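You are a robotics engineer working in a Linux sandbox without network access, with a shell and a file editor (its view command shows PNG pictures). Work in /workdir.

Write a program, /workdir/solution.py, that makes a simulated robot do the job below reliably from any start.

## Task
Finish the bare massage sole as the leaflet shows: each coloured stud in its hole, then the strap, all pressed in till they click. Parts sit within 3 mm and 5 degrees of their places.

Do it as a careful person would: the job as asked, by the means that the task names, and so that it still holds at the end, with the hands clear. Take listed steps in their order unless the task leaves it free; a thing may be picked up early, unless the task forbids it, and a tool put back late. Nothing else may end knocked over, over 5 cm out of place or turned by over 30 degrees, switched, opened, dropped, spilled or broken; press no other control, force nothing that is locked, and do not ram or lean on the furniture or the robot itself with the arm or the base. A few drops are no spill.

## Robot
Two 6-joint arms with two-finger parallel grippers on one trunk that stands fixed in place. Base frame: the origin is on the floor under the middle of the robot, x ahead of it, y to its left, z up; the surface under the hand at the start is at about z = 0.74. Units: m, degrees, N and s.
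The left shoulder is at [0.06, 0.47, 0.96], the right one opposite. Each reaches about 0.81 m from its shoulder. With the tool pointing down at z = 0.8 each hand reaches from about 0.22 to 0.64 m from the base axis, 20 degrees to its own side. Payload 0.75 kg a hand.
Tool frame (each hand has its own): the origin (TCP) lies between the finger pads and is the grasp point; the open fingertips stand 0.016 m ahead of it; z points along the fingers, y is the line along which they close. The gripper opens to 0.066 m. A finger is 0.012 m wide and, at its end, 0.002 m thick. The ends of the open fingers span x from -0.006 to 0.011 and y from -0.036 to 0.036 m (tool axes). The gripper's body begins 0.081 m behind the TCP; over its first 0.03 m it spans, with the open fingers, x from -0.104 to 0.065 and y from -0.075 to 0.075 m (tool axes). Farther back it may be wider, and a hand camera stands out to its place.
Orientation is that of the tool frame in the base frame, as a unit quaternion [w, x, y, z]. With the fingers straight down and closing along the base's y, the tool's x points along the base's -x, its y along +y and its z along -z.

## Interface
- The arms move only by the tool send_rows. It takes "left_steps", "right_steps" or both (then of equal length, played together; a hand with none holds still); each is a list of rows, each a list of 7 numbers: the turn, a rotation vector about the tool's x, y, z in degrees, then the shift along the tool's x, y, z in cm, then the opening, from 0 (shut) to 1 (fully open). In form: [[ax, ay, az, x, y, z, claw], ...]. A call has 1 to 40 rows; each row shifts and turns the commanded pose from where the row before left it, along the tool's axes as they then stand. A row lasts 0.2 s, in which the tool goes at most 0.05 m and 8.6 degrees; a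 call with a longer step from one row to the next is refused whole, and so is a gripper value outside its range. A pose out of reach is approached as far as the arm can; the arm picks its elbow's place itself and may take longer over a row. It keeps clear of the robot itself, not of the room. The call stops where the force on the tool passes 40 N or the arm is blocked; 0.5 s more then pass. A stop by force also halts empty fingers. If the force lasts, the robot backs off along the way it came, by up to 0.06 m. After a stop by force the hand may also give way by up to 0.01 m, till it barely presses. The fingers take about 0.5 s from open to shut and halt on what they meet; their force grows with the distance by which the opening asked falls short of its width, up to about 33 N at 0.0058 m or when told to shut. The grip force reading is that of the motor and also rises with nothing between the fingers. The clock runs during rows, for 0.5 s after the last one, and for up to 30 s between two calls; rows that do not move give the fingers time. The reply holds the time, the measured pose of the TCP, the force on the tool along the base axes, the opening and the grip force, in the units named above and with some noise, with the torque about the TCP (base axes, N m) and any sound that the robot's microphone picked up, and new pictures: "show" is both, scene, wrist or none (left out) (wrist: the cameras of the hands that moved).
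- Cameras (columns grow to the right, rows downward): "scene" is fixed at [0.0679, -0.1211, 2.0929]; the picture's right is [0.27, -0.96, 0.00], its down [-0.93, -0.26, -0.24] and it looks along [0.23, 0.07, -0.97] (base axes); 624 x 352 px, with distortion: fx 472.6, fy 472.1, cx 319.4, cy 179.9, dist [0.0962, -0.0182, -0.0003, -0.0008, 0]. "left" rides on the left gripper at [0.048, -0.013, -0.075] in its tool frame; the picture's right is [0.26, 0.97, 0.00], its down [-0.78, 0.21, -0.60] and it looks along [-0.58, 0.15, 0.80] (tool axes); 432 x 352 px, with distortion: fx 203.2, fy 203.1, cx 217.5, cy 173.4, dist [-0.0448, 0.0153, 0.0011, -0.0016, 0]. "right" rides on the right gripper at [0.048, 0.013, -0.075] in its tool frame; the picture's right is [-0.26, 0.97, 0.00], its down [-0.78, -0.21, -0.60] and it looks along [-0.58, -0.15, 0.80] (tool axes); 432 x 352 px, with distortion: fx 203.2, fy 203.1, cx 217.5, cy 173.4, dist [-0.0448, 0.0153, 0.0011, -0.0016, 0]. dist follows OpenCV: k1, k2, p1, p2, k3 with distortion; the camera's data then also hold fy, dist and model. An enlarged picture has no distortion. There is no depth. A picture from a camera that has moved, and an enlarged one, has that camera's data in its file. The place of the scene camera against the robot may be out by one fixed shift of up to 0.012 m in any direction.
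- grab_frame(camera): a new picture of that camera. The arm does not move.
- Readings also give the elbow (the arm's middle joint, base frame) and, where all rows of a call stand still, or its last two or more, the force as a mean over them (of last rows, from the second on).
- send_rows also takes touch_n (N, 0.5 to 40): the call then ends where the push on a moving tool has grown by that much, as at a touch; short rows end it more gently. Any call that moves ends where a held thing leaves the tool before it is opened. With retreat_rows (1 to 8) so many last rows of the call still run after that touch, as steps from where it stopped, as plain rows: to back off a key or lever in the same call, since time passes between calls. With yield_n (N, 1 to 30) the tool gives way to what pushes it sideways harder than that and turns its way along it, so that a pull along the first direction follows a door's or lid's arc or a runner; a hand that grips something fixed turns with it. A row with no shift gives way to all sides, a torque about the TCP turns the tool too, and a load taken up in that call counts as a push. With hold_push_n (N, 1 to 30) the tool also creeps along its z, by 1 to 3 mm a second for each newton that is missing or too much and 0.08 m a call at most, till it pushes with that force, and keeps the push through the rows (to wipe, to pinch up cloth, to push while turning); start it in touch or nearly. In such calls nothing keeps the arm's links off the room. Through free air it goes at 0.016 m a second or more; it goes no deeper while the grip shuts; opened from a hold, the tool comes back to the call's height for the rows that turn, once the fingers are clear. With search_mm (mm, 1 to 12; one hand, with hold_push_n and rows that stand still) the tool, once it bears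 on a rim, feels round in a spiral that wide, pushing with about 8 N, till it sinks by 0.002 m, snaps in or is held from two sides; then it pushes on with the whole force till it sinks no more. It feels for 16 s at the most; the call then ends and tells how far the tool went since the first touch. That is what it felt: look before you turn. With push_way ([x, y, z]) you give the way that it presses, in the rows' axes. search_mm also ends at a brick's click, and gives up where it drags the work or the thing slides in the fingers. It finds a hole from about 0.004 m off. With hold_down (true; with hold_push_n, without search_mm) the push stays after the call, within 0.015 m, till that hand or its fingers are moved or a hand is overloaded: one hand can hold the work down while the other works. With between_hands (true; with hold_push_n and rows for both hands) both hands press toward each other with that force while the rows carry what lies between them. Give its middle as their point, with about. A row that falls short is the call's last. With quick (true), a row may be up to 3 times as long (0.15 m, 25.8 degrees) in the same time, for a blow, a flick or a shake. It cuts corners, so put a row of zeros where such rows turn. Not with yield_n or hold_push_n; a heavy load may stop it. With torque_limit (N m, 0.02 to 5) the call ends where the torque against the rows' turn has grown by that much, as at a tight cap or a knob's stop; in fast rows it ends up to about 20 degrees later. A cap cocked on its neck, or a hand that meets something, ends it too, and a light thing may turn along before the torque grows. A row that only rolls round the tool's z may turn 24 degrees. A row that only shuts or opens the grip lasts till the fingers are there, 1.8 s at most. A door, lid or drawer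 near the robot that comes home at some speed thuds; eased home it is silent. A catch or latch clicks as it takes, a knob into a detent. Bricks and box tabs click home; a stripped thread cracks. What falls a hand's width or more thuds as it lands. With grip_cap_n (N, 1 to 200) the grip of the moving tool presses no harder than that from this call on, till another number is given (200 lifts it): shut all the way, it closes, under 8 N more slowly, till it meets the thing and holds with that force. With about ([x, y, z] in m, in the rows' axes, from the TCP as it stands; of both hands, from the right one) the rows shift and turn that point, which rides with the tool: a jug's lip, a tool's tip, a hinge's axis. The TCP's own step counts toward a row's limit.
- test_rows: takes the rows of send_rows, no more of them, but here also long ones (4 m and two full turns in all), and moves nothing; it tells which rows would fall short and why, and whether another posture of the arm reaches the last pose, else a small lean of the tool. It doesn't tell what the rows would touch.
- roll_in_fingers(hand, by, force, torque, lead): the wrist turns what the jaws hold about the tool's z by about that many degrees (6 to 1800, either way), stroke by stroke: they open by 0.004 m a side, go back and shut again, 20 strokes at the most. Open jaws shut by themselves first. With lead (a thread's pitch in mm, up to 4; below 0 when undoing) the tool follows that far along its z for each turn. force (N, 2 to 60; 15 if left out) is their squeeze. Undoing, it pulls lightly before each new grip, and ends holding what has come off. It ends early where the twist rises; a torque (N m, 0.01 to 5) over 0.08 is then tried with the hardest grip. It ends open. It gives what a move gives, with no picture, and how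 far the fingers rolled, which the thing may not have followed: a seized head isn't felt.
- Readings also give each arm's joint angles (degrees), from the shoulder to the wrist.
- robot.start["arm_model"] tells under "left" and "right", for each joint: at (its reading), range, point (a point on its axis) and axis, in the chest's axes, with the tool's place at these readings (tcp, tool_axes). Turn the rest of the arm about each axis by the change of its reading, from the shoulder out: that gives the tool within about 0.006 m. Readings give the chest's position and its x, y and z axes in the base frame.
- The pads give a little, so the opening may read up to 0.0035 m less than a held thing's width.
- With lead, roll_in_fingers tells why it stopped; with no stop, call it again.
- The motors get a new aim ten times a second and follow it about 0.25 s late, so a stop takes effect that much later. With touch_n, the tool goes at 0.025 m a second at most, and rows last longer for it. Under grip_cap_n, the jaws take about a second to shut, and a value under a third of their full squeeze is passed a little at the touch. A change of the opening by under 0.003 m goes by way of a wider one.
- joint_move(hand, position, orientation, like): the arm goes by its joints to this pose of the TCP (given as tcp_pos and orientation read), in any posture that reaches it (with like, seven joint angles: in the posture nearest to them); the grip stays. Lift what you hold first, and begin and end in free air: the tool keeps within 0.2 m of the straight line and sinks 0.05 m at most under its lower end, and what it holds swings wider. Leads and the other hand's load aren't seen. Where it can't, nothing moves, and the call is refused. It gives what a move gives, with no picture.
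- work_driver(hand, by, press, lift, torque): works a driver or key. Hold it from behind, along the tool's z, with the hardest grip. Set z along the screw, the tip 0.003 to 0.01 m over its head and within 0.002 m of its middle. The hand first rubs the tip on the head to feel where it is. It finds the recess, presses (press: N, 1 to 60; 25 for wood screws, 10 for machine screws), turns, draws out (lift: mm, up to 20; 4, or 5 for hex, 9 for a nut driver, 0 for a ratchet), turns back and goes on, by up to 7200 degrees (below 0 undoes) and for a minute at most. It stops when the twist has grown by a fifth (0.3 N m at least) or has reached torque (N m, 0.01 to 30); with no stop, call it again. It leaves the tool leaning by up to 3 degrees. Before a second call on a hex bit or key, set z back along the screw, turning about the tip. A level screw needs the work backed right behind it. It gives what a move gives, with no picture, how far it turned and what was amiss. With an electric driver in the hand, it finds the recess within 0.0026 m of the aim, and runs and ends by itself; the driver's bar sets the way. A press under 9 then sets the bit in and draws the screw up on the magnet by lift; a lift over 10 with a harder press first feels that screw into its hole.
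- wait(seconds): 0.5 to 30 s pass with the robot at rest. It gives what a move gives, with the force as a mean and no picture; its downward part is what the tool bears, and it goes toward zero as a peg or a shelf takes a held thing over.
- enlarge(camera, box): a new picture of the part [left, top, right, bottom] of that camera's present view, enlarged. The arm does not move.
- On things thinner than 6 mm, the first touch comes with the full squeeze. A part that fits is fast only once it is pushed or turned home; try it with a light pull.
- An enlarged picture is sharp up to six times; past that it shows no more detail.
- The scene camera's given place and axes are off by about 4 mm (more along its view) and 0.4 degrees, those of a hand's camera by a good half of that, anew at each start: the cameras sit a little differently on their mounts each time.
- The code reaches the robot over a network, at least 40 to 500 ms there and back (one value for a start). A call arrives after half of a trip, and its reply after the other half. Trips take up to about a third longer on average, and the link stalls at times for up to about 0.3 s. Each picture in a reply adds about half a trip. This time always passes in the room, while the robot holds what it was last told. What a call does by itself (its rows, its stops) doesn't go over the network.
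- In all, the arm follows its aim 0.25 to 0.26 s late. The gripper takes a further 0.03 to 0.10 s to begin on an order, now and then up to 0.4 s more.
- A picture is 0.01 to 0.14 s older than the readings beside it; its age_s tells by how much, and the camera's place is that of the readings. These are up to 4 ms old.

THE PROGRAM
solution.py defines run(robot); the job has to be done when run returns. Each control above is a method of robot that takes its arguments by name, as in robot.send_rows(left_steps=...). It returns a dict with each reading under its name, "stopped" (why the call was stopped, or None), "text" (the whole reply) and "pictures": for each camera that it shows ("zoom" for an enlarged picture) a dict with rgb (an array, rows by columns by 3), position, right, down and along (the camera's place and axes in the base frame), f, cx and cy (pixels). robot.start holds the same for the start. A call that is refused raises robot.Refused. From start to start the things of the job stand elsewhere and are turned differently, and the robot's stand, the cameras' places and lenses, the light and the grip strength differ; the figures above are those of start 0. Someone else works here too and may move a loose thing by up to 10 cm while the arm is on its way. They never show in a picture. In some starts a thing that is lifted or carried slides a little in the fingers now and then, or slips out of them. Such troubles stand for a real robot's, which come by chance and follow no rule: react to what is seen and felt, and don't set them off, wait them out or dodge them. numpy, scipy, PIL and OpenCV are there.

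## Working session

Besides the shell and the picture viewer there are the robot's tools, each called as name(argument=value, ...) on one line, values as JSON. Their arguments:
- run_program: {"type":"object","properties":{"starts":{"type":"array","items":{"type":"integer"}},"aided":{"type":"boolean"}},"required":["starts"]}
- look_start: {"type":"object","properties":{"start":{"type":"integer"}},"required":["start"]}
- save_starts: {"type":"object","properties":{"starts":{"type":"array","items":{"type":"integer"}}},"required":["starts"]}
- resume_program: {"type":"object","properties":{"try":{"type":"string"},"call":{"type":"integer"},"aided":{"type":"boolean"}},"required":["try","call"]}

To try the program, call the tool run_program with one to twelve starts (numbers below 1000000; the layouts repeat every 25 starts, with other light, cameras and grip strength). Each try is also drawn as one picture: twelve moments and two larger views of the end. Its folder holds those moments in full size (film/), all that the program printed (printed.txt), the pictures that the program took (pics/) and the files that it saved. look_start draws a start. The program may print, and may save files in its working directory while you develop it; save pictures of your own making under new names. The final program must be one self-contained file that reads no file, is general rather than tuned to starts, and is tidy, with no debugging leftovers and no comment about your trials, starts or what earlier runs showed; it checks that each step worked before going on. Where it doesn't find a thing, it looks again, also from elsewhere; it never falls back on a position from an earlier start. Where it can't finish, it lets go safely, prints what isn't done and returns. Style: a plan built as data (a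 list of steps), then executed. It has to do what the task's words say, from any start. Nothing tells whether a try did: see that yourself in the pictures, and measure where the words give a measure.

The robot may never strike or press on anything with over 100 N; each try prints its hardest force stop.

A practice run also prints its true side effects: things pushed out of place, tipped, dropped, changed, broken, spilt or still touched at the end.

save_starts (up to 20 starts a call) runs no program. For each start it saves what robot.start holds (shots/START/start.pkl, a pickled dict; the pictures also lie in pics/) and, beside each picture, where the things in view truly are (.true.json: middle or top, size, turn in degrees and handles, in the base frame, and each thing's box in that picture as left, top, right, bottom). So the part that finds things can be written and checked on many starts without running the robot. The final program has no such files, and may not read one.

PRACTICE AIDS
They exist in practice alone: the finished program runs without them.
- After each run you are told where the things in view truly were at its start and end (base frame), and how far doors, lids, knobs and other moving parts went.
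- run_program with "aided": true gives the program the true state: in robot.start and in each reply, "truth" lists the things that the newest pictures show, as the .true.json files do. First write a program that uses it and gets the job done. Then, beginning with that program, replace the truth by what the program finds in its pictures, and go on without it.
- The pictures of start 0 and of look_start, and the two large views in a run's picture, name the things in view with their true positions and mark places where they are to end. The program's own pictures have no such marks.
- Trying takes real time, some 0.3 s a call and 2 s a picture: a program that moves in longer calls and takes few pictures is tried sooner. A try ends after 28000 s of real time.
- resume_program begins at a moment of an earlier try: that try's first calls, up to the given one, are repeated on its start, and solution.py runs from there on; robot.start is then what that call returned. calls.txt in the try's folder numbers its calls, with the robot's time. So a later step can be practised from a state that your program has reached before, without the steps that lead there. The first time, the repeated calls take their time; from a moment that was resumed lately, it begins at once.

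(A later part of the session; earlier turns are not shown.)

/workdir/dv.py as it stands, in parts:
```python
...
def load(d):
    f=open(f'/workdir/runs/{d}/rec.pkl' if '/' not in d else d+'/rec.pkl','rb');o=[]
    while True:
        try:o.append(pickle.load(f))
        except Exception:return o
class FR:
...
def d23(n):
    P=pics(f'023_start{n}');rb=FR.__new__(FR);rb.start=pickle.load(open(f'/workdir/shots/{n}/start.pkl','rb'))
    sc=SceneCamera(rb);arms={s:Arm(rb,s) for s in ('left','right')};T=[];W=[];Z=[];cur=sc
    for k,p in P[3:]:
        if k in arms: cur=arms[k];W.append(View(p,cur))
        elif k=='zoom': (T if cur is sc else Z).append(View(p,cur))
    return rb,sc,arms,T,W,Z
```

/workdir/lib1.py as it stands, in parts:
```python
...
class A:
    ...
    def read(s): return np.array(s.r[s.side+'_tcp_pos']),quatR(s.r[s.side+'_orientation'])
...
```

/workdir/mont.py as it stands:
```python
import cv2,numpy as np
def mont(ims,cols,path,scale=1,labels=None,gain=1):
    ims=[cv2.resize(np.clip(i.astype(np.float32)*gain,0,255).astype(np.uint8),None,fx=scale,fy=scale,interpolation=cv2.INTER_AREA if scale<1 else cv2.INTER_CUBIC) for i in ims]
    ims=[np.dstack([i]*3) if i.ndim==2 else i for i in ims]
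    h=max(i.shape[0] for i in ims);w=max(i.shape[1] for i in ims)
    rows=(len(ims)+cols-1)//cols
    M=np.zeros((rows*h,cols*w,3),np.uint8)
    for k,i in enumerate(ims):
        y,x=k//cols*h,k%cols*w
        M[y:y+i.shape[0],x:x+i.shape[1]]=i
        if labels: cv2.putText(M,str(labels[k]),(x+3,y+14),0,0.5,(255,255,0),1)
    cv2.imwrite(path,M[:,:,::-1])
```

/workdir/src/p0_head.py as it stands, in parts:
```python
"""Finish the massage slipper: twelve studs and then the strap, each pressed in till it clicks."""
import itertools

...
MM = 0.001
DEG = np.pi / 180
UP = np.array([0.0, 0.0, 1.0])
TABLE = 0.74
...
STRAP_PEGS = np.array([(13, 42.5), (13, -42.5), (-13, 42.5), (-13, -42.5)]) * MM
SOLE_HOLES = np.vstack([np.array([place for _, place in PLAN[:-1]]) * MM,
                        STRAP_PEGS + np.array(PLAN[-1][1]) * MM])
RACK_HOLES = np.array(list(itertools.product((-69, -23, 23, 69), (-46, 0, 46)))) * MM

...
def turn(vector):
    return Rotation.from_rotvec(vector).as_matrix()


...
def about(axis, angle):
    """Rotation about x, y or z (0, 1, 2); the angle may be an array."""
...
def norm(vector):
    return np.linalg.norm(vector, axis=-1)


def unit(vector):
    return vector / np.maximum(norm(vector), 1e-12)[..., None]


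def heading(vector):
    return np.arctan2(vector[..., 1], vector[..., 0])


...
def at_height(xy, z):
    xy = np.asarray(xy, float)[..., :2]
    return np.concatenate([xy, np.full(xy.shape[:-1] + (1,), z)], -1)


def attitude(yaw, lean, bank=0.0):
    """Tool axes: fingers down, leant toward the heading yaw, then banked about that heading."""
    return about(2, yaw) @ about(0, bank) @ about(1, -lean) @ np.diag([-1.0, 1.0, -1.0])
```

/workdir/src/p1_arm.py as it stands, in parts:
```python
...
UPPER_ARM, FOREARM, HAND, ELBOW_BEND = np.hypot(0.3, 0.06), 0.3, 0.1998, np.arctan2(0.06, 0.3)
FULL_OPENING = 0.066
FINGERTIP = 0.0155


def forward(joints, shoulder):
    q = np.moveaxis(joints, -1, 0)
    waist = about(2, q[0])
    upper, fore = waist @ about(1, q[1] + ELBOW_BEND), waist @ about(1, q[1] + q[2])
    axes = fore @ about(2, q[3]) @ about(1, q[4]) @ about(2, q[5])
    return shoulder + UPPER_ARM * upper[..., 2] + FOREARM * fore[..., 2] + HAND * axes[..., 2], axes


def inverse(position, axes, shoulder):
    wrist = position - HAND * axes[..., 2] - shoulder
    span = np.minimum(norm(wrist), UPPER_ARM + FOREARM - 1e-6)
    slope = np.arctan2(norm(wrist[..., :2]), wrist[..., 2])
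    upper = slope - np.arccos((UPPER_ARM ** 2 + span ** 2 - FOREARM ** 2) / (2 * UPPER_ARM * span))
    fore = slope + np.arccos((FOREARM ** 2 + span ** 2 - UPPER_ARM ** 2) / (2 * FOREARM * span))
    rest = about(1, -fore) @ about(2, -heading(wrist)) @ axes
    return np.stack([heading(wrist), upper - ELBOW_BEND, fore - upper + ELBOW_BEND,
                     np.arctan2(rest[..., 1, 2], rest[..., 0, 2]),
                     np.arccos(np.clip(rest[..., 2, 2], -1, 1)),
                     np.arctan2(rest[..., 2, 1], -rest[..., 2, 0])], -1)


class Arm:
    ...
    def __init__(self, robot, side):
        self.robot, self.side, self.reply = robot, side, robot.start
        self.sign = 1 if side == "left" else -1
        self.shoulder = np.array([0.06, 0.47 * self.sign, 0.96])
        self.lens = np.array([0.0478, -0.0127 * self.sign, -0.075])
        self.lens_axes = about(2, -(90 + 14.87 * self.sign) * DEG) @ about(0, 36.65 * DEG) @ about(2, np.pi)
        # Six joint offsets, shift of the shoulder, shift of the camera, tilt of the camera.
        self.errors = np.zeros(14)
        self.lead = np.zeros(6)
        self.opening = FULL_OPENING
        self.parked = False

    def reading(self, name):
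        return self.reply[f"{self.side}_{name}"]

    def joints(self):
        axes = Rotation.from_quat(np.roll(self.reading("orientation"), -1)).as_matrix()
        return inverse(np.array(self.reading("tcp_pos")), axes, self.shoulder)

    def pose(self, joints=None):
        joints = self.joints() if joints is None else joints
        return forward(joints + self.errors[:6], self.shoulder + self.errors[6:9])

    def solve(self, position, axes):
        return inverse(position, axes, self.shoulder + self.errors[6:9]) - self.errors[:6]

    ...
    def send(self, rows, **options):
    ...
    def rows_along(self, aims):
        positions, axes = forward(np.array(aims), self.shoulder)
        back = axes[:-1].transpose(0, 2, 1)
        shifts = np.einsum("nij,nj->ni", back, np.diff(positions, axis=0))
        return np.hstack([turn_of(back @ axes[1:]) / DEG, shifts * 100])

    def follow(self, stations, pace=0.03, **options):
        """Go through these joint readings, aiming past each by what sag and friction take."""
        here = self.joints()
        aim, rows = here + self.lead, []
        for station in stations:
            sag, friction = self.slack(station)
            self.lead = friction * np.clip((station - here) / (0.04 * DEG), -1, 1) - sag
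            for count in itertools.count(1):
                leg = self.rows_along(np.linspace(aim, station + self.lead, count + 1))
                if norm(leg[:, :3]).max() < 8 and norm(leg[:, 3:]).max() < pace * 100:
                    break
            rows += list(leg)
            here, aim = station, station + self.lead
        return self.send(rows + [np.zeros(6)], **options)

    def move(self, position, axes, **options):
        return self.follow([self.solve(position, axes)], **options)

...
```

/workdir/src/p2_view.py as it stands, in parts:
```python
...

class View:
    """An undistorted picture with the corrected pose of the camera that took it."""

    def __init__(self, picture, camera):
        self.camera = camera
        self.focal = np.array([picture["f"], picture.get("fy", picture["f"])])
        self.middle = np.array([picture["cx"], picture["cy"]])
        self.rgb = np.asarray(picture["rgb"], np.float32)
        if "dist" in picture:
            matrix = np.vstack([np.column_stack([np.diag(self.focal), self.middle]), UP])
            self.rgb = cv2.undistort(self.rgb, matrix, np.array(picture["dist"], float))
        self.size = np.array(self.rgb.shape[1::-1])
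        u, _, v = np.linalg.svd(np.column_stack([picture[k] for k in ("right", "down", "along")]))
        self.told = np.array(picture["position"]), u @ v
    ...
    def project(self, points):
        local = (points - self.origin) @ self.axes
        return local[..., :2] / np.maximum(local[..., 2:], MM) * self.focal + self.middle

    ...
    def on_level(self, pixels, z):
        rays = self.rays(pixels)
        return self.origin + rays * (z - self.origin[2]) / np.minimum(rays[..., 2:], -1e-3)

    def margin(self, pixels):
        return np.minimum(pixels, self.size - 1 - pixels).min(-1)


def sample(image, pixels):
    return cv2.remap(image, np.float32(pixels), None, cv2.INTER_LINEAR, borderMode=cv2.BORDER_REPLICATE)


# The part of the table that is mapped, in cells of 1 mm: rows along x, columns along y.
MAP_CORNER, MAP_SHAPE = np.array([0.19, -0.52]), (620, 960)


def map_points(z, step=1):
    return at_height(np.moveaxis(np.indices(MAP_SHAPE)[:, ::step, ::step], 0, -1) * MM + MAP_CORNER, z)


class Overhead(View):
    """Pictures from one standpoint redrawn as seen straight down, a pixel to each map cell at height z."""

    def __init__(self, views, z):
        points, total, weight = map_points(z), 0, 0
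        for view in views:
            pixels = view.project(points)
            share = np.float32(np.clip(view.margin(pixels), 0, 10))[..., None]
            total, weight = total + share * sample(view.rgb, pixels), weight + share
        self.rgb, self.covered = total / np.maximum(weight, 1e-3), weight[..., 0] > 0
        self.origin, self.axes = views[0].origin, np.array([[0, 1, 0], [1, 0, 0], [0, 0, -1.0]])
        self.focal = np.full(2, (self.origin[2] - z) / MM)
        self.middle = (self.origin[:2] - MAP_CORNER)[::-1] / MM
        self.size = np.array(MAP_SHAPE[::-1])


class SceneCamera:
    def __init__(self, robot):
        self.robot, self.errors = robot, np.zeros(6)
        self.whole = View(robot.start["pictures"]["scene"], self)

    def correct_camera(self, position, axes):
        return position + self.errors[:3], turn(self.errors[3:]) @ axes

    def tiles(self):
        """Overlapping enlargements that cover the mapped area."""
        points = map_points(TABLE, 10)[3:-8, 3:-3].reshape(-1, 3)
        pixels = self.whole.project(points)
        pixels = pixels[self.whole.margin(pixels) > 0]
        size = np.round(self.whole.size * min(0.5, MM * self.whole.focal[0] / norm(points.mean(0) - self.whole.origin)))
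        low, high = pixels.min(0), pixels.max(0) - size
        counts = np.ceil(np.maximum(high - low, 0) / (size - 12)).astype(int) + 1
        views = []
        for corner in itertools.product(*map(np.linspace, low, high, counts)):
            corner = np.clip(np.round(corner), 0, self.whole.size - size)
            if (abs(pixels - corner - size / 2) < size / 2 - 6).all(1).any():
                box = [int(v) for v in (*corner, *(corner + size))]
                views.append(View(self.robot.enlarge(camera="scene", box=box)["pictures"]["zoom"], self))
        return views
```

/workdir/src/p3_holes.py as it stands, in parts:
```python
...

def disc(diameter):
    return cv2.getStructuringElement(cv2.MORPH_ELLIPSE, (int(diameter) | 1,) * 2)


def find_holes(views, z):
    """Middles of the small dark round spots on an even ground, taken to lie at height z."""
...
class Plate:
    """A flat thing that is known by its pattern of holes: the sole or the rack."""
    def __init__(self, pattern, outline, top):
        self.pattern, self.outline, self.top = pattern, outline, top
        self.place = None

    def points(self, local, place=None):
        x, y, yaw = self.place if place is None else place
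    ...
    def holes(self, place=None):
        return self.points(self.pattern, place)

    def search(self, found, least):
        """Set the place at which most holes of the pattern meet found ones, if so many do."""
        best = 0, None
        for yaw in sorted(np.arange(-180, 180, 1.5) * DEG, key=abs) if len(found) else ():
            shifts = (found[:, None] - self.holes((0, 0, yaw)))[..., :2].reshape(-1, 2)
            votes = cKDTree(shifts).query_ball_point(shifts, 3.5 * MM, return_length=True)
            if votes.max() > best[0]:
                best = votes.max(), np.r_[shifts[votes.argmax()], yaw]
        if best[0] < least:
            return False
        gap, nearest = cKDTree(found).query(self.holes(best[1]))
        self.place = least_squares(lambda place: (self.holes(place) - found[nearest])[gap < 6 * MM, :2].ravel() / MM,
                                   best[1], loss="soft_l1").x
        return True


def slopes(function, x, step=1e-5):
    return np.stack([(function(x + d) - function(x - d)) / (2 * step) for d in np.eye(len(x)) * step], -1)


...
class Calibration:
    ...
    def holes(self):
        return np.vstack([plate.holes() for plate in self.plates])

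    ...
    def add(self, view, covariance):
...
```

```bash
cd /workdir && python3 - <<'EOF'
s=open('src/p0_head.py').read()
s=s.replace('''RACK_HOLES =''','''SOLE_OUTLINE = np.array([
    (-136, 0), (-133, -14), (-125, -29), (-110, -40), (-90, -44), (-40, -45), (0, -50), (40, -54), (80, -56),
    (100, -54), (115, -47), (130, -34), (139, -14), (139, 4), (130, 24), (115, 39), (100, 47), (80, 53),
    (60, 55), (20, 55), (-40, 48), (-90, 46), (-110, 41), (-125, 29), (-133, 14)]) * MM
RACK_OUTLINE = np.array([(-93, -70), (93, -70), (93, 70), (-93, 70)]) * MM
RACK_HOLES =''')
open('src/p0_head.py','w').write(s)

s=open('src/p1_arm.py').read()
s=s.replace("span = np.minimum(norm(wrist), UPPER_ARM + FOREARM - 1e-6)","span = np.minimum(norm(wrist), 0.6)")
s=s.replace("FINGERTIP = 0.0155\n","")
a=s.index('    def follow');b=s.index('    def move')
s=s[:a]+'''    def follow(self, legs, **options):
        """Go through (joint readings, metres a row) legs, aiming past each by what sag and friction take."""
        here, rows = self.joints(), []
        for station, pace in legs:
            way = np.clip((station - here) / (0.04 * DEG), -1, 1)
            start, end = (friction * way - sag for sag, friction in map(self.slack, (here, station)))
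            for count in itertools.count(1):
                leg = self.rows_along(np.linspace(here + start, station + end, count + 1))
                if norm(leg[:, :3]).max() < 8 and norm(leg[:, 3:]).max() < pace * 100:
                    break
            rows += [*self.rows_along([here + self.lead, here + start]), *leg]
            here, self.lead = station, end
        return self.send(rows + [np.zeros(6)], **options)

    def move(self, position, axes, pace=0.006, **options):
        return self.follow([(self.solve(position, axes), pace)], **options)

    def rest_joints(self):
        return self.solve(self.shoulder + (0, -0.25 * self.sign, 0.02), attitude(-self.sign * np.pi / 2, 0.0))

    def strain(self, position, axes):
        """How awkward poses are for this arm; infinite where it cannot take them."""
        q = self.solve(position, axes) / DEG
        shoulder, elbow, pitch, rolls = q[..., 1], q[..., 2], q[..., 4], abs(q[..., [3, 5]])
        cost = ((np.maximum(shoulder - 55, 0) / 8) ** 2 + (np.maximum(52 - elbow, 0) / 12) ** 2
                + (np.maximum(28 - pitch, 0) / 10) ** 2 + ((rolls / 130) ** 2).sum(-1))
        possible = (shoulder < 71) & (elbow > 31) & (pitch > 13) & (pitch < 120) & (rolls.max(-1) < 166)
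        return np.where(possible, cost, np.inf)

    def view(self, picture):
        """The view from the hand, with the outlines of the fingers in it."""
        view = View(picture, self)
        lens, axes = self.mount()
        shift = (0, GRIP_DRIFT * self.reading("grasp_force"), 0)
        view.fingers = [view.origin + (finger + shift - lens) @ axes @ view.axes.T
                        for finger in finger_shapes(self.reading("width"))]
        return view

    def look(self):
        self.whole = self.view(self.robot.grab_frame(camera=self.side)["pictures"][self.side])
        return self.whole

    def look_closely(self, point, radius):
        position, tool = self.pose()
        lens, axes = self.mount()
        local = ((point - position) @ tool - lens) @ axes
        size = self.whole.size
        half = size / 2 * np.clip(2 * radius * norm(local) / local[2] ** 2 * self.whole.focal[1] / size[1], 1 / 6, 0.98)
        middle = np.clip(local[:2] / local[2] * self.whole.focal + self.whole.middle, half, size - half)
        box = [int(round(v)) for v in (*(middle - half), *(middle + half))]
        return self.view(self.robot.enlarge(camera=self.side, box=box)["pictures"]["zoom"])


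'''
s=s.replace('''    def correct_camera(self, position, axes):
        tool = axes @ self.lens_axes.T
        position, tool = self.pose(inverse(position - tool @ self.lens, tool, self.shoulder))
        return (position + tool @ (self.lens + self.errors[9:12]),
                tool @ turn([*self.errors[12:], 0]) @ self.lens_axes)
''','''    def mount(self):
        return self.lens + self.errors[9:12], turn([*self.errors[12:], 0]) @ self.lens_axes

    def correct_camera(self, position, axes):
        tool = axes @ self.lens_axes.T
        position, tool = self.pose(inverse(position - tool @ self.lens, tool, self.shoulder))
        lens, axes = self.mount()
        return position + tool @ lens, tool @ axes
''')
s=s.replace('''        self.parked = False

    def reading''','''        self.parked = False
        self.table_colour = np.full(3, 90.0)
        self.whole = View(robot.start["pictures"][side], self)

    def reading''')
s=s.replace('''FULL_OPENING = 0.066
''','''FULL_OPENING = 0.066
GRIP_DRIFT = 0.11 * MM  # the pair of fingers gives way along the tool's y by this much for each newton
# Sections of a finger in the tool frame, in mm: z, x from, x to, thickness.
FINGER = np.array([(15.5, -2.2, 8.4, 1.8), (-10, -8.3, 12.2, 12.4), (-45, -16.5, 24, 22), (-85, -24, 27, 24)])
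# Hand camera, rail, second camera and wrist as boxes in the tool frame, in mm.
HAND_BOXES = [((34, -27, -108), (60, 27, -72)), ((34, -27, -108), (66, 27, -82)),
              ((-24, -76, -110), (30, 76, -84)), ((-105, -26, -150), (-20, 26, -90)),
              ((-35, -32, -210), (35, 32, -110))]


def finger_shapes(opening):
    z = 15.5 - np.array([0, 2, 4, 7, 10, 14, 19, 25, 32, 40, 50, 60, 70, 80, 90, 100])
    low, high, thickness = (np.interp(-z, -FINGER[:, 0], FINGER[:, k]) for k in (1, 2, 3))
    finger = np.vstack([np.column_stack([x, y, z]) for x in (low, (low + high) / 2, high)
                        for y in (0 * z, thickness)]) * MM + (0, opening / 2, 0)
    return finger, finger * (1, -1, 1)


def box_skin(low, high):
    grid = np.array(list(itertools.product(*(np.linspace(a, b, 2 + (b - a) // 14) for a, b in zip(low, high)))))
    return grid[((grid == low) | (grid == high)).any(1)] * MM


HAND_SKIN = np.vstack([box_skin(*box) for box in HAND_BOXES])
''')
open('src/p1_arm.py','w').write(s)

s=open('src/p2_view.py').read()
s=s.replace('''that took it."""

''','''that took it."""

    fingers = ()

''')
s=s.replace('''    def margin(self, pixels):
        return np.minimum(pixels, self.size - 1 - pixels).min(-1)
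''','''    def margin(self, pixels):
        return np.minimum(pixels, self.size - 1 - pixels).min(-1)

    def scale(self, point):
        """Pixels to a millimetre at that point."""
        return self.focal[0] * MM / max((point - self.origin) @ self.axes[:, 2], 0.02)

    def silhouette(self, parts):
        mask = np.zeros(self.size[::-1], np.uint8)
        for part in parts:
            cv2.fillConvexPoly(mask, cv2.convexHull(np.int32(np.round(self.project(part)))), 1)
        return mask

    @functools.cached_property
    def colours(self):
        """Where each colour shows, judged against the grey of the table."""
        balanced = cv2.GaussianBlur(self.rgb, (0, 0), 1.0) / np.float32(self.camera.table_colour)
        hue, strength, light = cv2.split(cv2.cvtColor(balanced, cv2.COLOR_RGB2HSV))
        hue = (hue + 60) % 360 - 60
        return {name: (hue >= h0) & (hue <= h1) & (strength >= s0) & (strength <= s1) & (light > l0) & (light < l1)
                for name, ((h0, h1), (s0, s1), (l0, l1)) in COLOURS.items()}
''')
s=s.replace('''class View:''','''# Ranges of hue, saturation and lightness.
COLOURS = {
    "red": ((-25, 11), (0.38, 1), (0.15, 9)),
    "yellow": ((37.5, 62), (0.5, 1), (0.18, 9)),
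    "green": ((100, 158), (0.28, 1), (0.15, 9)),
    "white": ((-60, 300), (0, 0.22), (1.22, 9)),
    "strap": ((3, 26), (0.17, 0.68), (0.08, 0.88)),
    "wood": ((22, 40), (0.27, 0.66), (0.75, 9)),
    "teal": ((162, 205), (0.35, 1), (0.15, 9)),
    "table": ((-60, 300), (0, 0.14), (0.72, 1.22)),
}


class View:''')
s=s.replace("        self.origin, self.axes = views[0].origin,","        self.camera = views[0].camera\n        self.origin, self.axes = views[0].origin,")
s=s.replace('''class Overhead''','''def cells(points):
    index = np.clip(np.round((points[..., :2] - MAP_CORNER) / MM).astype(int), 0, np.array(MAP_SHAPE) - 1)
    return index[..., 0], index[..., 1]


def disc(diameter):
    return cv2.getStructuringElement(cv2.MORPH_ELLIPSE, (int(diameter) | 1,) * 2)


def morph(mask, operation, diameter):
    return cv2.morphologyEx(np.uint8(mask), operation, disc(diameter)) > 0


def patches(mask, least_area):
    """The connected patches of a mask as arrays of pixels, largest first."""
    labels, _ = ndimage.label(mask)
    found = [np.argwhere(labels[box] == number)[:, ::-1] + (box[1].start, box[0].start)
             for number, box in enumerate(ndimage.find_objects(labels), 1)]
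    return sorted((pixels for pixels in found if len(pixels) >= least_area), key=len, reverse=True)


def hull_mask(pixels):
    return cv2.fillConvexPoly(np.zeros(MAP_SHAPE, np.uint8), cv2.convexHull(np.int32(pixels)), 1) > 0


class Overhead''')
s=s.replace("self.robot, self.errors = robot, np.zeros(6)\n","self.robot, self.errors, self.table_colour = robot, np.zeros(6), np.full(3, 90.0)\n")
open('src/p2_view.py','w').write(s)
s=open('src/p3_holes.py').read()
s=s.replace('''def disc(diameter):
    return cv2.getStructuringElement(cv2.MORPH_ELLIPSE, (int(diameter) | 1,) * 2)


''','')
s=s.replace('''        self.place = None
''','''        self.place = None
        self.open = np.ones(len(pattern), bool)
''')
a=s.index('    def search');b=s.index('def slopes')
s=s[:a]+'''    def body(self):
        rim = self.points(self.outline)
        return np.vstack([rim, at_height(rim, TABLE)])

    def depth_inside(self, point):
        rim = np.float32(self.points(self.outline)[:, :2] / MM)
        return cv2.pointPolygonTest(rim, tuple(point[:2] / MM), True) * MM

    def search(self, found):
        """Set the place at which most of the open holes meet found ones, if enough of them do."""
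        best = 0, None
        for yaw in sorted(np.arange(-180, 180, 1.5) * DEG, key=abs) if len(found) else ():
            shifts = (found[:, None] - self.holes((0, 0, yaw))[self.open])[..., :2].reshape(-1, 2)
            votes = cKDTree(shifts).query_ball_point(shifts, 3.5 * MM, return_length=True)
            if votes.max() > best[0]:
                best = votes.max(), np.r_[shifts[votes.argmax()], yaw]
        if best[0] < max(4, 0.55 * self.open.sum()):
            return False
        gap, nearest = cKDTree(found).query(self.holes(best[1]))
        self.place = least_squares(lambda place: (self.holes(place) - found[nearest])[gap < 6 * MM, :2].ravel() / MM,
                                   best[1], loss="soft_l1").x
        return True


'''+s[b:]
open('src/p3_holes.py','w').write(s)
EOF
sed -i 's/^import itertools/import functools\nimport itertools/' src/p0_head.py
cat > src/p4_things.py <<'EOF'
# ---------------------------------------------------------------- studs and strap

PEG_TIP, HEAD_FOOT = 14.5 * MM, 4.5 * MM  # below a stud's origin, the middle of its head's straight side
STRAP_PEG, STRAP_TOP, STRAP_WIDTH = 8 * MM, 65 * MM, 44 * MM  # the strap's origin lies between its pegs' tips


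def head_radius(kind):
    return (12.5 if kind == "white" else 9) * MM


def lathe(profile, count=32):
    angles = np.arange(count) * 2 * np.pi / count
    return np.vstack([at_height(np.column_stack([np.cos(angles), np.sin(angles)]) * r, z) for r, z in profile]) * MM


def arch(angle, out=0.0):
    """A point of the strap's band, or so many mm outside its middle layer."""
    return np.array([0, (42.5 + out) * np.cos(angle), 13.5 + (50 + out) * np.sin(angle)]) * MM


@functools.cache
def shape(kind):
    """The convex parts of a stud or of the strap."""
    if kind != "strap":
        r = head_radius(kind) / MM
        return [lathe([(2.5, -14.5), (4, -13), (4, -4.5)]),
                lathe([(r - 0.4, -4.5), (r, -4.1), (r, 4.5), (0.866 * r, 7), (0.5 * r, 8.83), (0, 9.5)])]
    angles = np.linspace(0, np.pi, 17)
    band = [np.array([arch(angle, out) + (side * STRAP_WIDTH / 2, 0, 0)
                      for angle in pair for out in (-1.5, 1.5) for side in (-1, 1)])
            for pair in zip(angles, angles[1:])]
    feet = [np.array(list(itertools.product((-22, 22), (y - 5, y + 5), (8, 15)))) * MM for y in (-42.5, 42.5)]
    return band + feet + [lathe([(1.8, 0), (3, 1.3), (3, 8)], 12) + at_height(peg, 0) for peg in STRAP_PEGS]


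class Thing:
    def __init__(self, kind, position, axes=np.eye(3)):
        self.kind, self.position, self.axes = kind, position, axes

    def parts(self):
        return [part @ self.axes.T + self.position for part in shape(self.kind)]

    def middle(self):
        return self.position + self.axes[:, 2] * (STRAP_TOP / 2 if self.kind == "strap" else -2 * MM)

    def radius(self):
        return 0.06 if self.kind == "strap" else 0.015

    def tilt(self):
        return np.arccos(np.clip(self.axes[2, 2], -1, 1))

    def lowest(self):
        return min(part[:, 2].min() for part in self.parts())

    def changed(self, shift, rotation=(0, 0, 0)):
        return Thing(self.kind, self.position + shift, turn(rotation) @ self.axes)

    def seen_from(self, position, axes):
        return Thing(self.kind, (self.position - position) @ axes, axes.T @ self.axes)

    def carried_by(self, position, axes):
        return Thing(self.kind, position + axes @ self.position, axes @ self.axes)


def guess_strap(top, pixels, floor):
    """The upright strap whose silhouette best covers these pixels of an overhead view, and how well."""
    best, middle = (0, None), pixels.mean(0)
    for yaw in np.arange(-90, 90, 5) * DEG:
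        strap = Thing("strap", at_height(top.on_level(middle, floor + 0.04), floor), about(2, yaw))
        moments = cv2.moments(top.silhouette(strap.parts()))
        if moments["m00"]:
            gap = middle - np.array([moments["m10"], moments["m01"]]) / moments["m00"]
            strap = strap.changed(at_height(gap[::-1] * MM, 0))
            shared = float(top.silhouette(strap.parts())[pixels[:, 1], pixels[:, 0]].sum())
            best = max(best, (shared / (moments["m00"] + len(pixels) - shared), strap), key=lambda b: b[0])
    return best


EOF
cat > src/p6_bench.py <<'EOF'
# ---------------------------------------------------------------- the bench

STAND_FRONT, STAND_TOP = 0.18, 0.835  # the plate that the robot stands on


def draw(heights, parts):
    for part in parts:
        hull = cv2.convexHull(np.int32(np.column_stack(cells(part)[::-1])))
        x, y, w, h = cv2.boundingRect(hull)
        patch = cv2.fillConvexPoly(np.zeros((h, w), np.float32), hull - np.int32([x, y]), float(part[:, 2].max()))
        heights[y:y + h, x:x + w] = np.maximum(heights[y:y + h, x:x + w], patch)


class Relief:
    """The height of whatever stands on each cell of the table."""

    def __init__(self, heights):
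        self.heights = heights
        self.grown = {gap: cv2.dilate(heights, disc(2 * gap + 1)) for gap in (1, 3, 6, 12)}

    def hides(self, points, eye):
        steps = np.geomspace(2, 120, 24)[:, None, None] * MM
        path = points + steps * unit(eye - points)
        return (self.heights[cells(path)] > path[..., 2] + MM).any(0)

    def crowding(self, positions, axes, opening):
        """A cost for each pose of the hand that grows as it comes near to things."""
        cost = np.zeros(len(positions))
        fingers = np.vstack(finger_shapes(opening))
        for skin, tiers in ((fingers, ((1, -1, 8), (3, -1, 2), (6, -1, 0.5))),
                            (HAND_SKIN, ((1, 0, 30), (3, 3, 6), (6, 6, 1.5), (12, 10, 0.5)))):
            points = positions[:, None] + skin @ axes.transpose(0, 2, 1)
            index = cells(points)
            for beside, above, price in tiers:
                touching = (self.grown[beside][index] + above * MM > points[..., 2]).sum(1)
                cost += price * np.where(touching > 0, 1 + np.sqrt(touching) / 4, 0)
        return cost

    def headroom(self, positions, axes, skin):
        points = positions[:, None] + skin @ axes.transpose(0, 2, 1)
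        return (points[..., 2] - self.grown[12][cells(points)]).min(1)


class Bench:
    """What is known of the table: sole, rack, loose and fitted parts, and things to keep clear of."""

    def __init__(self):
        self.sole = Plate(SOLE_HOLES, SOLE_OUTLINE, TABLE + 24 * MM)
        self.rack = Plate(RACK_HOLES, RACK_OUTLINE, TABLE + 14 * MM)
        self.loose, self.fitted = [], []
        self.clutter = np.full(MAP_SHAPE, TABLE, np.float32)
        self.foreign = np.zeros(MAP_SHAPE, bool)
        self.tabletop = np.zeros(MAP_SHAPE, bool)

    def seat(self, step):
        """The part of a step as it sits when pressed home."""
        kind, place = step
        rise = -STRAP_PEG if kind == "strap" else HEAD_FOOT
        return Thing(kind, self.sole.points(np.array(place) * MM) + rise * UP, about(2, self.sole.place[2]))

    def relief(self, without=None):
        heights = self.clutter.copy()
        draw(heights, [self.sole.body(), self.rack.body()])
        for thing in self.loose + [self.seat(step) for step in self.fitted]:
            if thing is not without:
                draw(heights, thing.parts())
        heights[:1 + round((STAND_FRONT - MAP_CORNER[0]) / MM) + 6] = STAND_TOP + 0.015
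        return Relief(heights)

    def learn_table_colour(self, views):
        grid = np.moveaxis(np.mgrid[-135:136:5, -115:116:5], 0, -1)
        points = at_height(self.rack.points(grid[(abs(grid) > (108, 85)).any(2)] * MM), TABLE)
        colours = []
        for view in views:
            pixels = view.project(points)
            free = (view.margin(pixels) > 0) & (sample(view.silhouette(view.fingers), pixels[None])[0] == 0)
            colours.append(sample(view.rgb, pixels[None])[0][free])
        colours = np.vstack(colours)
        colours = colours[colours.min(1) > 0.72 * colours.max(1)]
        views[0].camera.table_colour = np.median(colours[colours.sum(1) > np.quantile(colours.sum(1), 0.25)], 0)

    def map_clutter(self, top):
        """Find the finished slipper, the leaflet and whatever else has nothing to do with the job."""
        def on_map(mask, height):
            return sample(np.uint8(mask), top.project(map_points(TABLE + height))) > 0

        def raise_to(mask, height):
            self.clutter = np.maximum(self.clutter, np.float32(TABLE + mask * height))

        colours = top.colours
        self.clutter = np.full(MAP_SHAPE, TABLE, np.float32)
        plates = morph(top.silhouette([self.sole.body(), self.rack.body()]), cv2.MORPH_DILATE, 7)
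        self.tabletop = hull_mask(np.vstack(patches(morph(on_map(colours["table"], 0), cv2.MORPH_OPEN, 9), 1)[:1]))

        white = morph(colours["white"], cv2.MORPH_OPEN, 5)
        leaflet = np.zeros(MAP_SHAPE, bool)
        for pixels in patches(morph(white, cv2.MORPH_CLOSE, 7), 1500):
            behind = top.on_level(pixels, TABLE)[:, 0].min() > self.rack.place[0] + 0.12
            if behind and np.ptp(pixels[:, 0]) > 100:
                leaflet |= np.maximum.accumulate(on_map(hull_mask(pixels), 0), 0)
            else:
                raise_to(on_map(hull_mask(pixels), 0.012), 0.016)
        raise_to(leaflet, 0.03 + 2.5 * MM * np.cumsum(leaflet, 0))

        for pixels in patches(morph(colours["teal"], cv2.MORPH_CLOSE, 5), 600):
            board = morph(hull_mask(pixels), cv2.MORPH_DILATE, 7)
            board = on_map(board, 0.025) & on_map(board, 0.07)
            raise_to(board, 0.076)
            raise_to(morph(board, cv2.MORPH_DILATE, 21), 0.022)

        self.foreign = leaflet
        warm = (colours["wood"] | colours["strap"]) & ~plates & ~leaflet
        for pixels in patches(morph(morph(warm, cv2.MORPH_CLOSE, 3), cv2.MORPH_OPEN, 7), 800):
            area = hull_mask(pixels)
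            wood = np.argwhere(morph(area & colours["wood"] & ~plates, cv2.MORPH_OPEN, 7))[:, ::-1]
            if len(wood) < 8000:
                raise_to(on_map(morph(area & colours["wood"], cv2.MORPH_OPEN, 7), 0.012), 0.014)
                continue
            slab = on_map(hull_mask(wood), 0.024)
            raise_to(slab, 0.025)
            raise_to(morph(slab, cv2.MORPH_ERODE, 25), 0.04)
            self.foreign = self.foreign | slab
            for band in patches(morph(area & colours["strap"], cv2.MORPH_OPEN, 7), 2000)[:1]:
                draw(self.clutter, guess_strap(top, band, self.sole.top - STRAP_PEG)[1].parts())

    def spot_parts(self, top):
        """Loose studs and the loose strap in an overhead view; the studs are taken to stand upright."""
        found = []
        fitted = morph(top.silhouette([p for step in self.fitted for p in self.seat(step).parts()]), cv2.MORPH_DILATE, 7)
        for kind in ("white", "red", "green", "yellow"):
            radius = head_radius(kind) / MM
            mask = ndimage.binary_fill_holes(morph(top.colours[kind], cv2.MORPH_CLOSE, 3)) & ~fitted
            for pixels in patches(morph(mask, cv2.MORPH_OPEN, 7), 0.8 * radius ** 2):
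                if max(cv2.minAreaRect(np.float32(pixels))[1]) < 7 * radius:
                    stud = Thing(kind, top.on_level(pixels.mean(0), TABLE + PEG_TIP))
                    count = int(np.clip(len(pixels) / max(top.silhouette(stud.parts()).sum(), 1) + 0.5, 1, 3))
                    along = pixels @ np.linalg.eigh(np.cov(pixels.T))[1][:, 1]
                    found += [Thing(kind, top.on_level(part.mean(0), TABLE + PEG_TIP))
                              for part in np.array_split(pixels[np.argsort(along)], count)]
        for pixels in patches(morph(top.colours["strap"], cv2.MORPH_OPEN, 5), 1200):
            likeness, strap = guess_strap(top, pixels, TABLE)
            if likeness > 0.55:
                found.append(strap)
        return [thing for thing in found if self.tabletop[cells(thing.position)]
                and not self.foreign[cells(thing.position)] and self.clutter[cells(thing.position)] < TABLE + 0.05]


EOF
sed -i 's/MAP_CORNER, MAP_SHAPE = np.array(\[0.19, -0.52\]), (620, 960)/MAP_CORNER, MAP_SHAPE = np.array([0.18, -0.52]), (640, 960)/; s/\[3:-8, 3:-3\]/[4:-4, 3:-3]/' src/p2_view.py
cat >> dv.py <<'EOF'
def truth0(n):
    seen={}
    for c in ('scene','left','right'):
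        for t in json.load(open(f'/workdir/shots/{n%25}/pics/000_{c}.true.json'))['things']: seen[(t['name'],tuple(t['centre']))]=t
    return list(seen.values())
def showbench(B,top):
    h=B.relief().heights;im=np.clip(top.rgb*1.4,0,255).astype('u1')
    for z,c in ((.005,(255,255,0)),(.03,(255,0,255)),(.06,(0,255,255))): cv2.drawContours(im,cv2.findContours(np.uint8(h>TABLE+z),1,1)[0],-1,c)
    cv2.drawContours(im,cv2.findContours(np.uint8(B.tabletop),1,1)[0],-1,(0,0,255))
    return im[::-1,::-1]
EOF
cat > b6.py <<'EOF'
from dv import *
o=[];lab=[]
def sets():
    for n in (9,13,25,22,17,11):
        rb,sc,arms,T,W,Z=d23(n);yield n,T
    for n in (0,2,3,4,5,6,7,8,10,12):
        S=pickle.load(open(f'runs/005_start{n}/survey.pkl','rb'));rb=FR.__new__(FR);rb.start=S[0];sc=SceneCamera(rb)
        yield n,[View(r['pictures']['zoom'],sc) for r in S[1:]]
for n,T in sets():
    B=Bench();t=time.time()
    ok=[p.search(find_holes(T,p.top)) for p in (B.sole,B.rack)]
    B.learn_table_colour(T);top=Overhead(T,TABLE+PEG_TIP);B.map_clutter(top);B.loose=B.spot_parts(top)
    TR=truth0(n);off=B.sole.place[:2]-[t for t in TR if 'sole' in t['name']][0]['centre'][:2];used=set();s=[]
    for tr in TR:
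        k=tr['name'].split()[0] if 'stud' in tr['name'] else 'strap' if 'strap' in tr['name'] else None
        if not k: continue
        c=[(norm(th.position[:2]-off-tr['centre'][:2])/MM,i) for i,th in enumerate(B.loose) if th.kind==k]
        if c and min(c)[0]<20: used.add(min(c)[1]);s.append(f'{k[0]}{min(c)[0]:.0f}'+(f"/{(heading(B.loose[min(c)[1]].axes[:,0])/DEG-tr['yaw'])%180-90:.0f}" if k=='strap' else ''))
        else: s.append(f"MISS{k}{tr['centre']}")
    print(n,ok,' '.join(s),'extra',[(th.kind,th.position/MM) for i,th in enumerate(B.loose) if i not in used],round(time.time()-t,1))
    o.append(showbench(B,top));lab.append(n)
mont(o[:6],2,'v/a.png',scale=.7,labels=lab);mont(o[6:],3,'v/b.png',scale=.47,labels=lab[6:])
EOF
python3 b6.py
```

```text
9 [True, True] r2 g3 w6 y3 r2 g3 y3 r3 g3 w7 y2 y3 s6/-1 extra [] 2.1
13 [True, True] r0 g1 w9 y1 r2 g2 y1 r6 g0 w3 y2 y2 s3/-1 extra [] 2.2
25 [True, True] r2 g1 w10 y1 r1 g3 y2 r1 g1 w5 y2 y7 s4/-1 extra [('white', array([275.4, 425.7, 754.5]))] 2.0
22 [True, True] r3 g2 w4 y2 r2 g2 y1 r3 g3 w3 y2 y2 s5/1 extra [('white', array([292.8, 421.7, 754.5])), ('white', array([296.4, 289.5, 754.5]))] 2.6
17 [True, True] r4 g4 w4 y3 r4 g4 y4 r5 g3 w3 y4 y4 s4/1 extra [] 2.3
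11 [True, True] r4 g3 w3 y3 r4 g4 y2 r2 g3 w3 y3 y3 s4/-2 extra [] 2.7
0 [True, True] r4 g3 w4 y3 r3 g3 y3 r3 g2 MISSwhite[0.496, -0.016, 0.754] y4 y4 s5/-1 extra [] 2.8
2 [True, True] r2 g2 w3 y3 r4 g2 y2 r4 g2 w1 y3 y2 s4/-2 extra [] 2.5
3 [True, True] r3 g4 w5 y3 r3 g3 y4 r3 g3 w3 y2 y2 s3/2 extra [] 2.7
4 [True, True] r4 g2 w3 y4 r3 g3 y2 r2 g3 w5 y3 y3 s3/3 extra [] 2.9
5 [True, True] r3 g2 w3 y2 r2 g3 y4 r3 MISSgreen[0.287, -0.197, 0.752] w3 y3 y3 s5/1 extra [] 2.7
6 [True, True] r4 g1 w0 y1 r1 g0 y1 r4 MISSgreen[0.273, -0.019, 0.752] w5 y2 y3 s4/0 extra [('white', array([279.4, 365.2, 754.5]))] 2.8
7 [True, True] r2 g2 w3 y2 r2 g3 y3 r2 g3 w7 y2 y1 s5/2 extra [] 2.6
8 [True, True] r2 g3 w5 MISSyellow[0.307, 0.081, 0.752] r2 g2 y4 r4 g3 w5 y7 y3 s5/2 extra [('white', array([509.4, 320.7, 754.5])), ('white', array([546.5, 321.1, 754.5]))] 3.0
10 [True, True] r5 g4 w3 y4 r4 g3 y5 r3 g4 w3 y4 y2 s3/1 extra [] 3.2
12 [True, True] r1 g2 w3 y1 r1 g1 y1 r2 g2 w1 y2 y1 s2/3 extra [] 2.8
```

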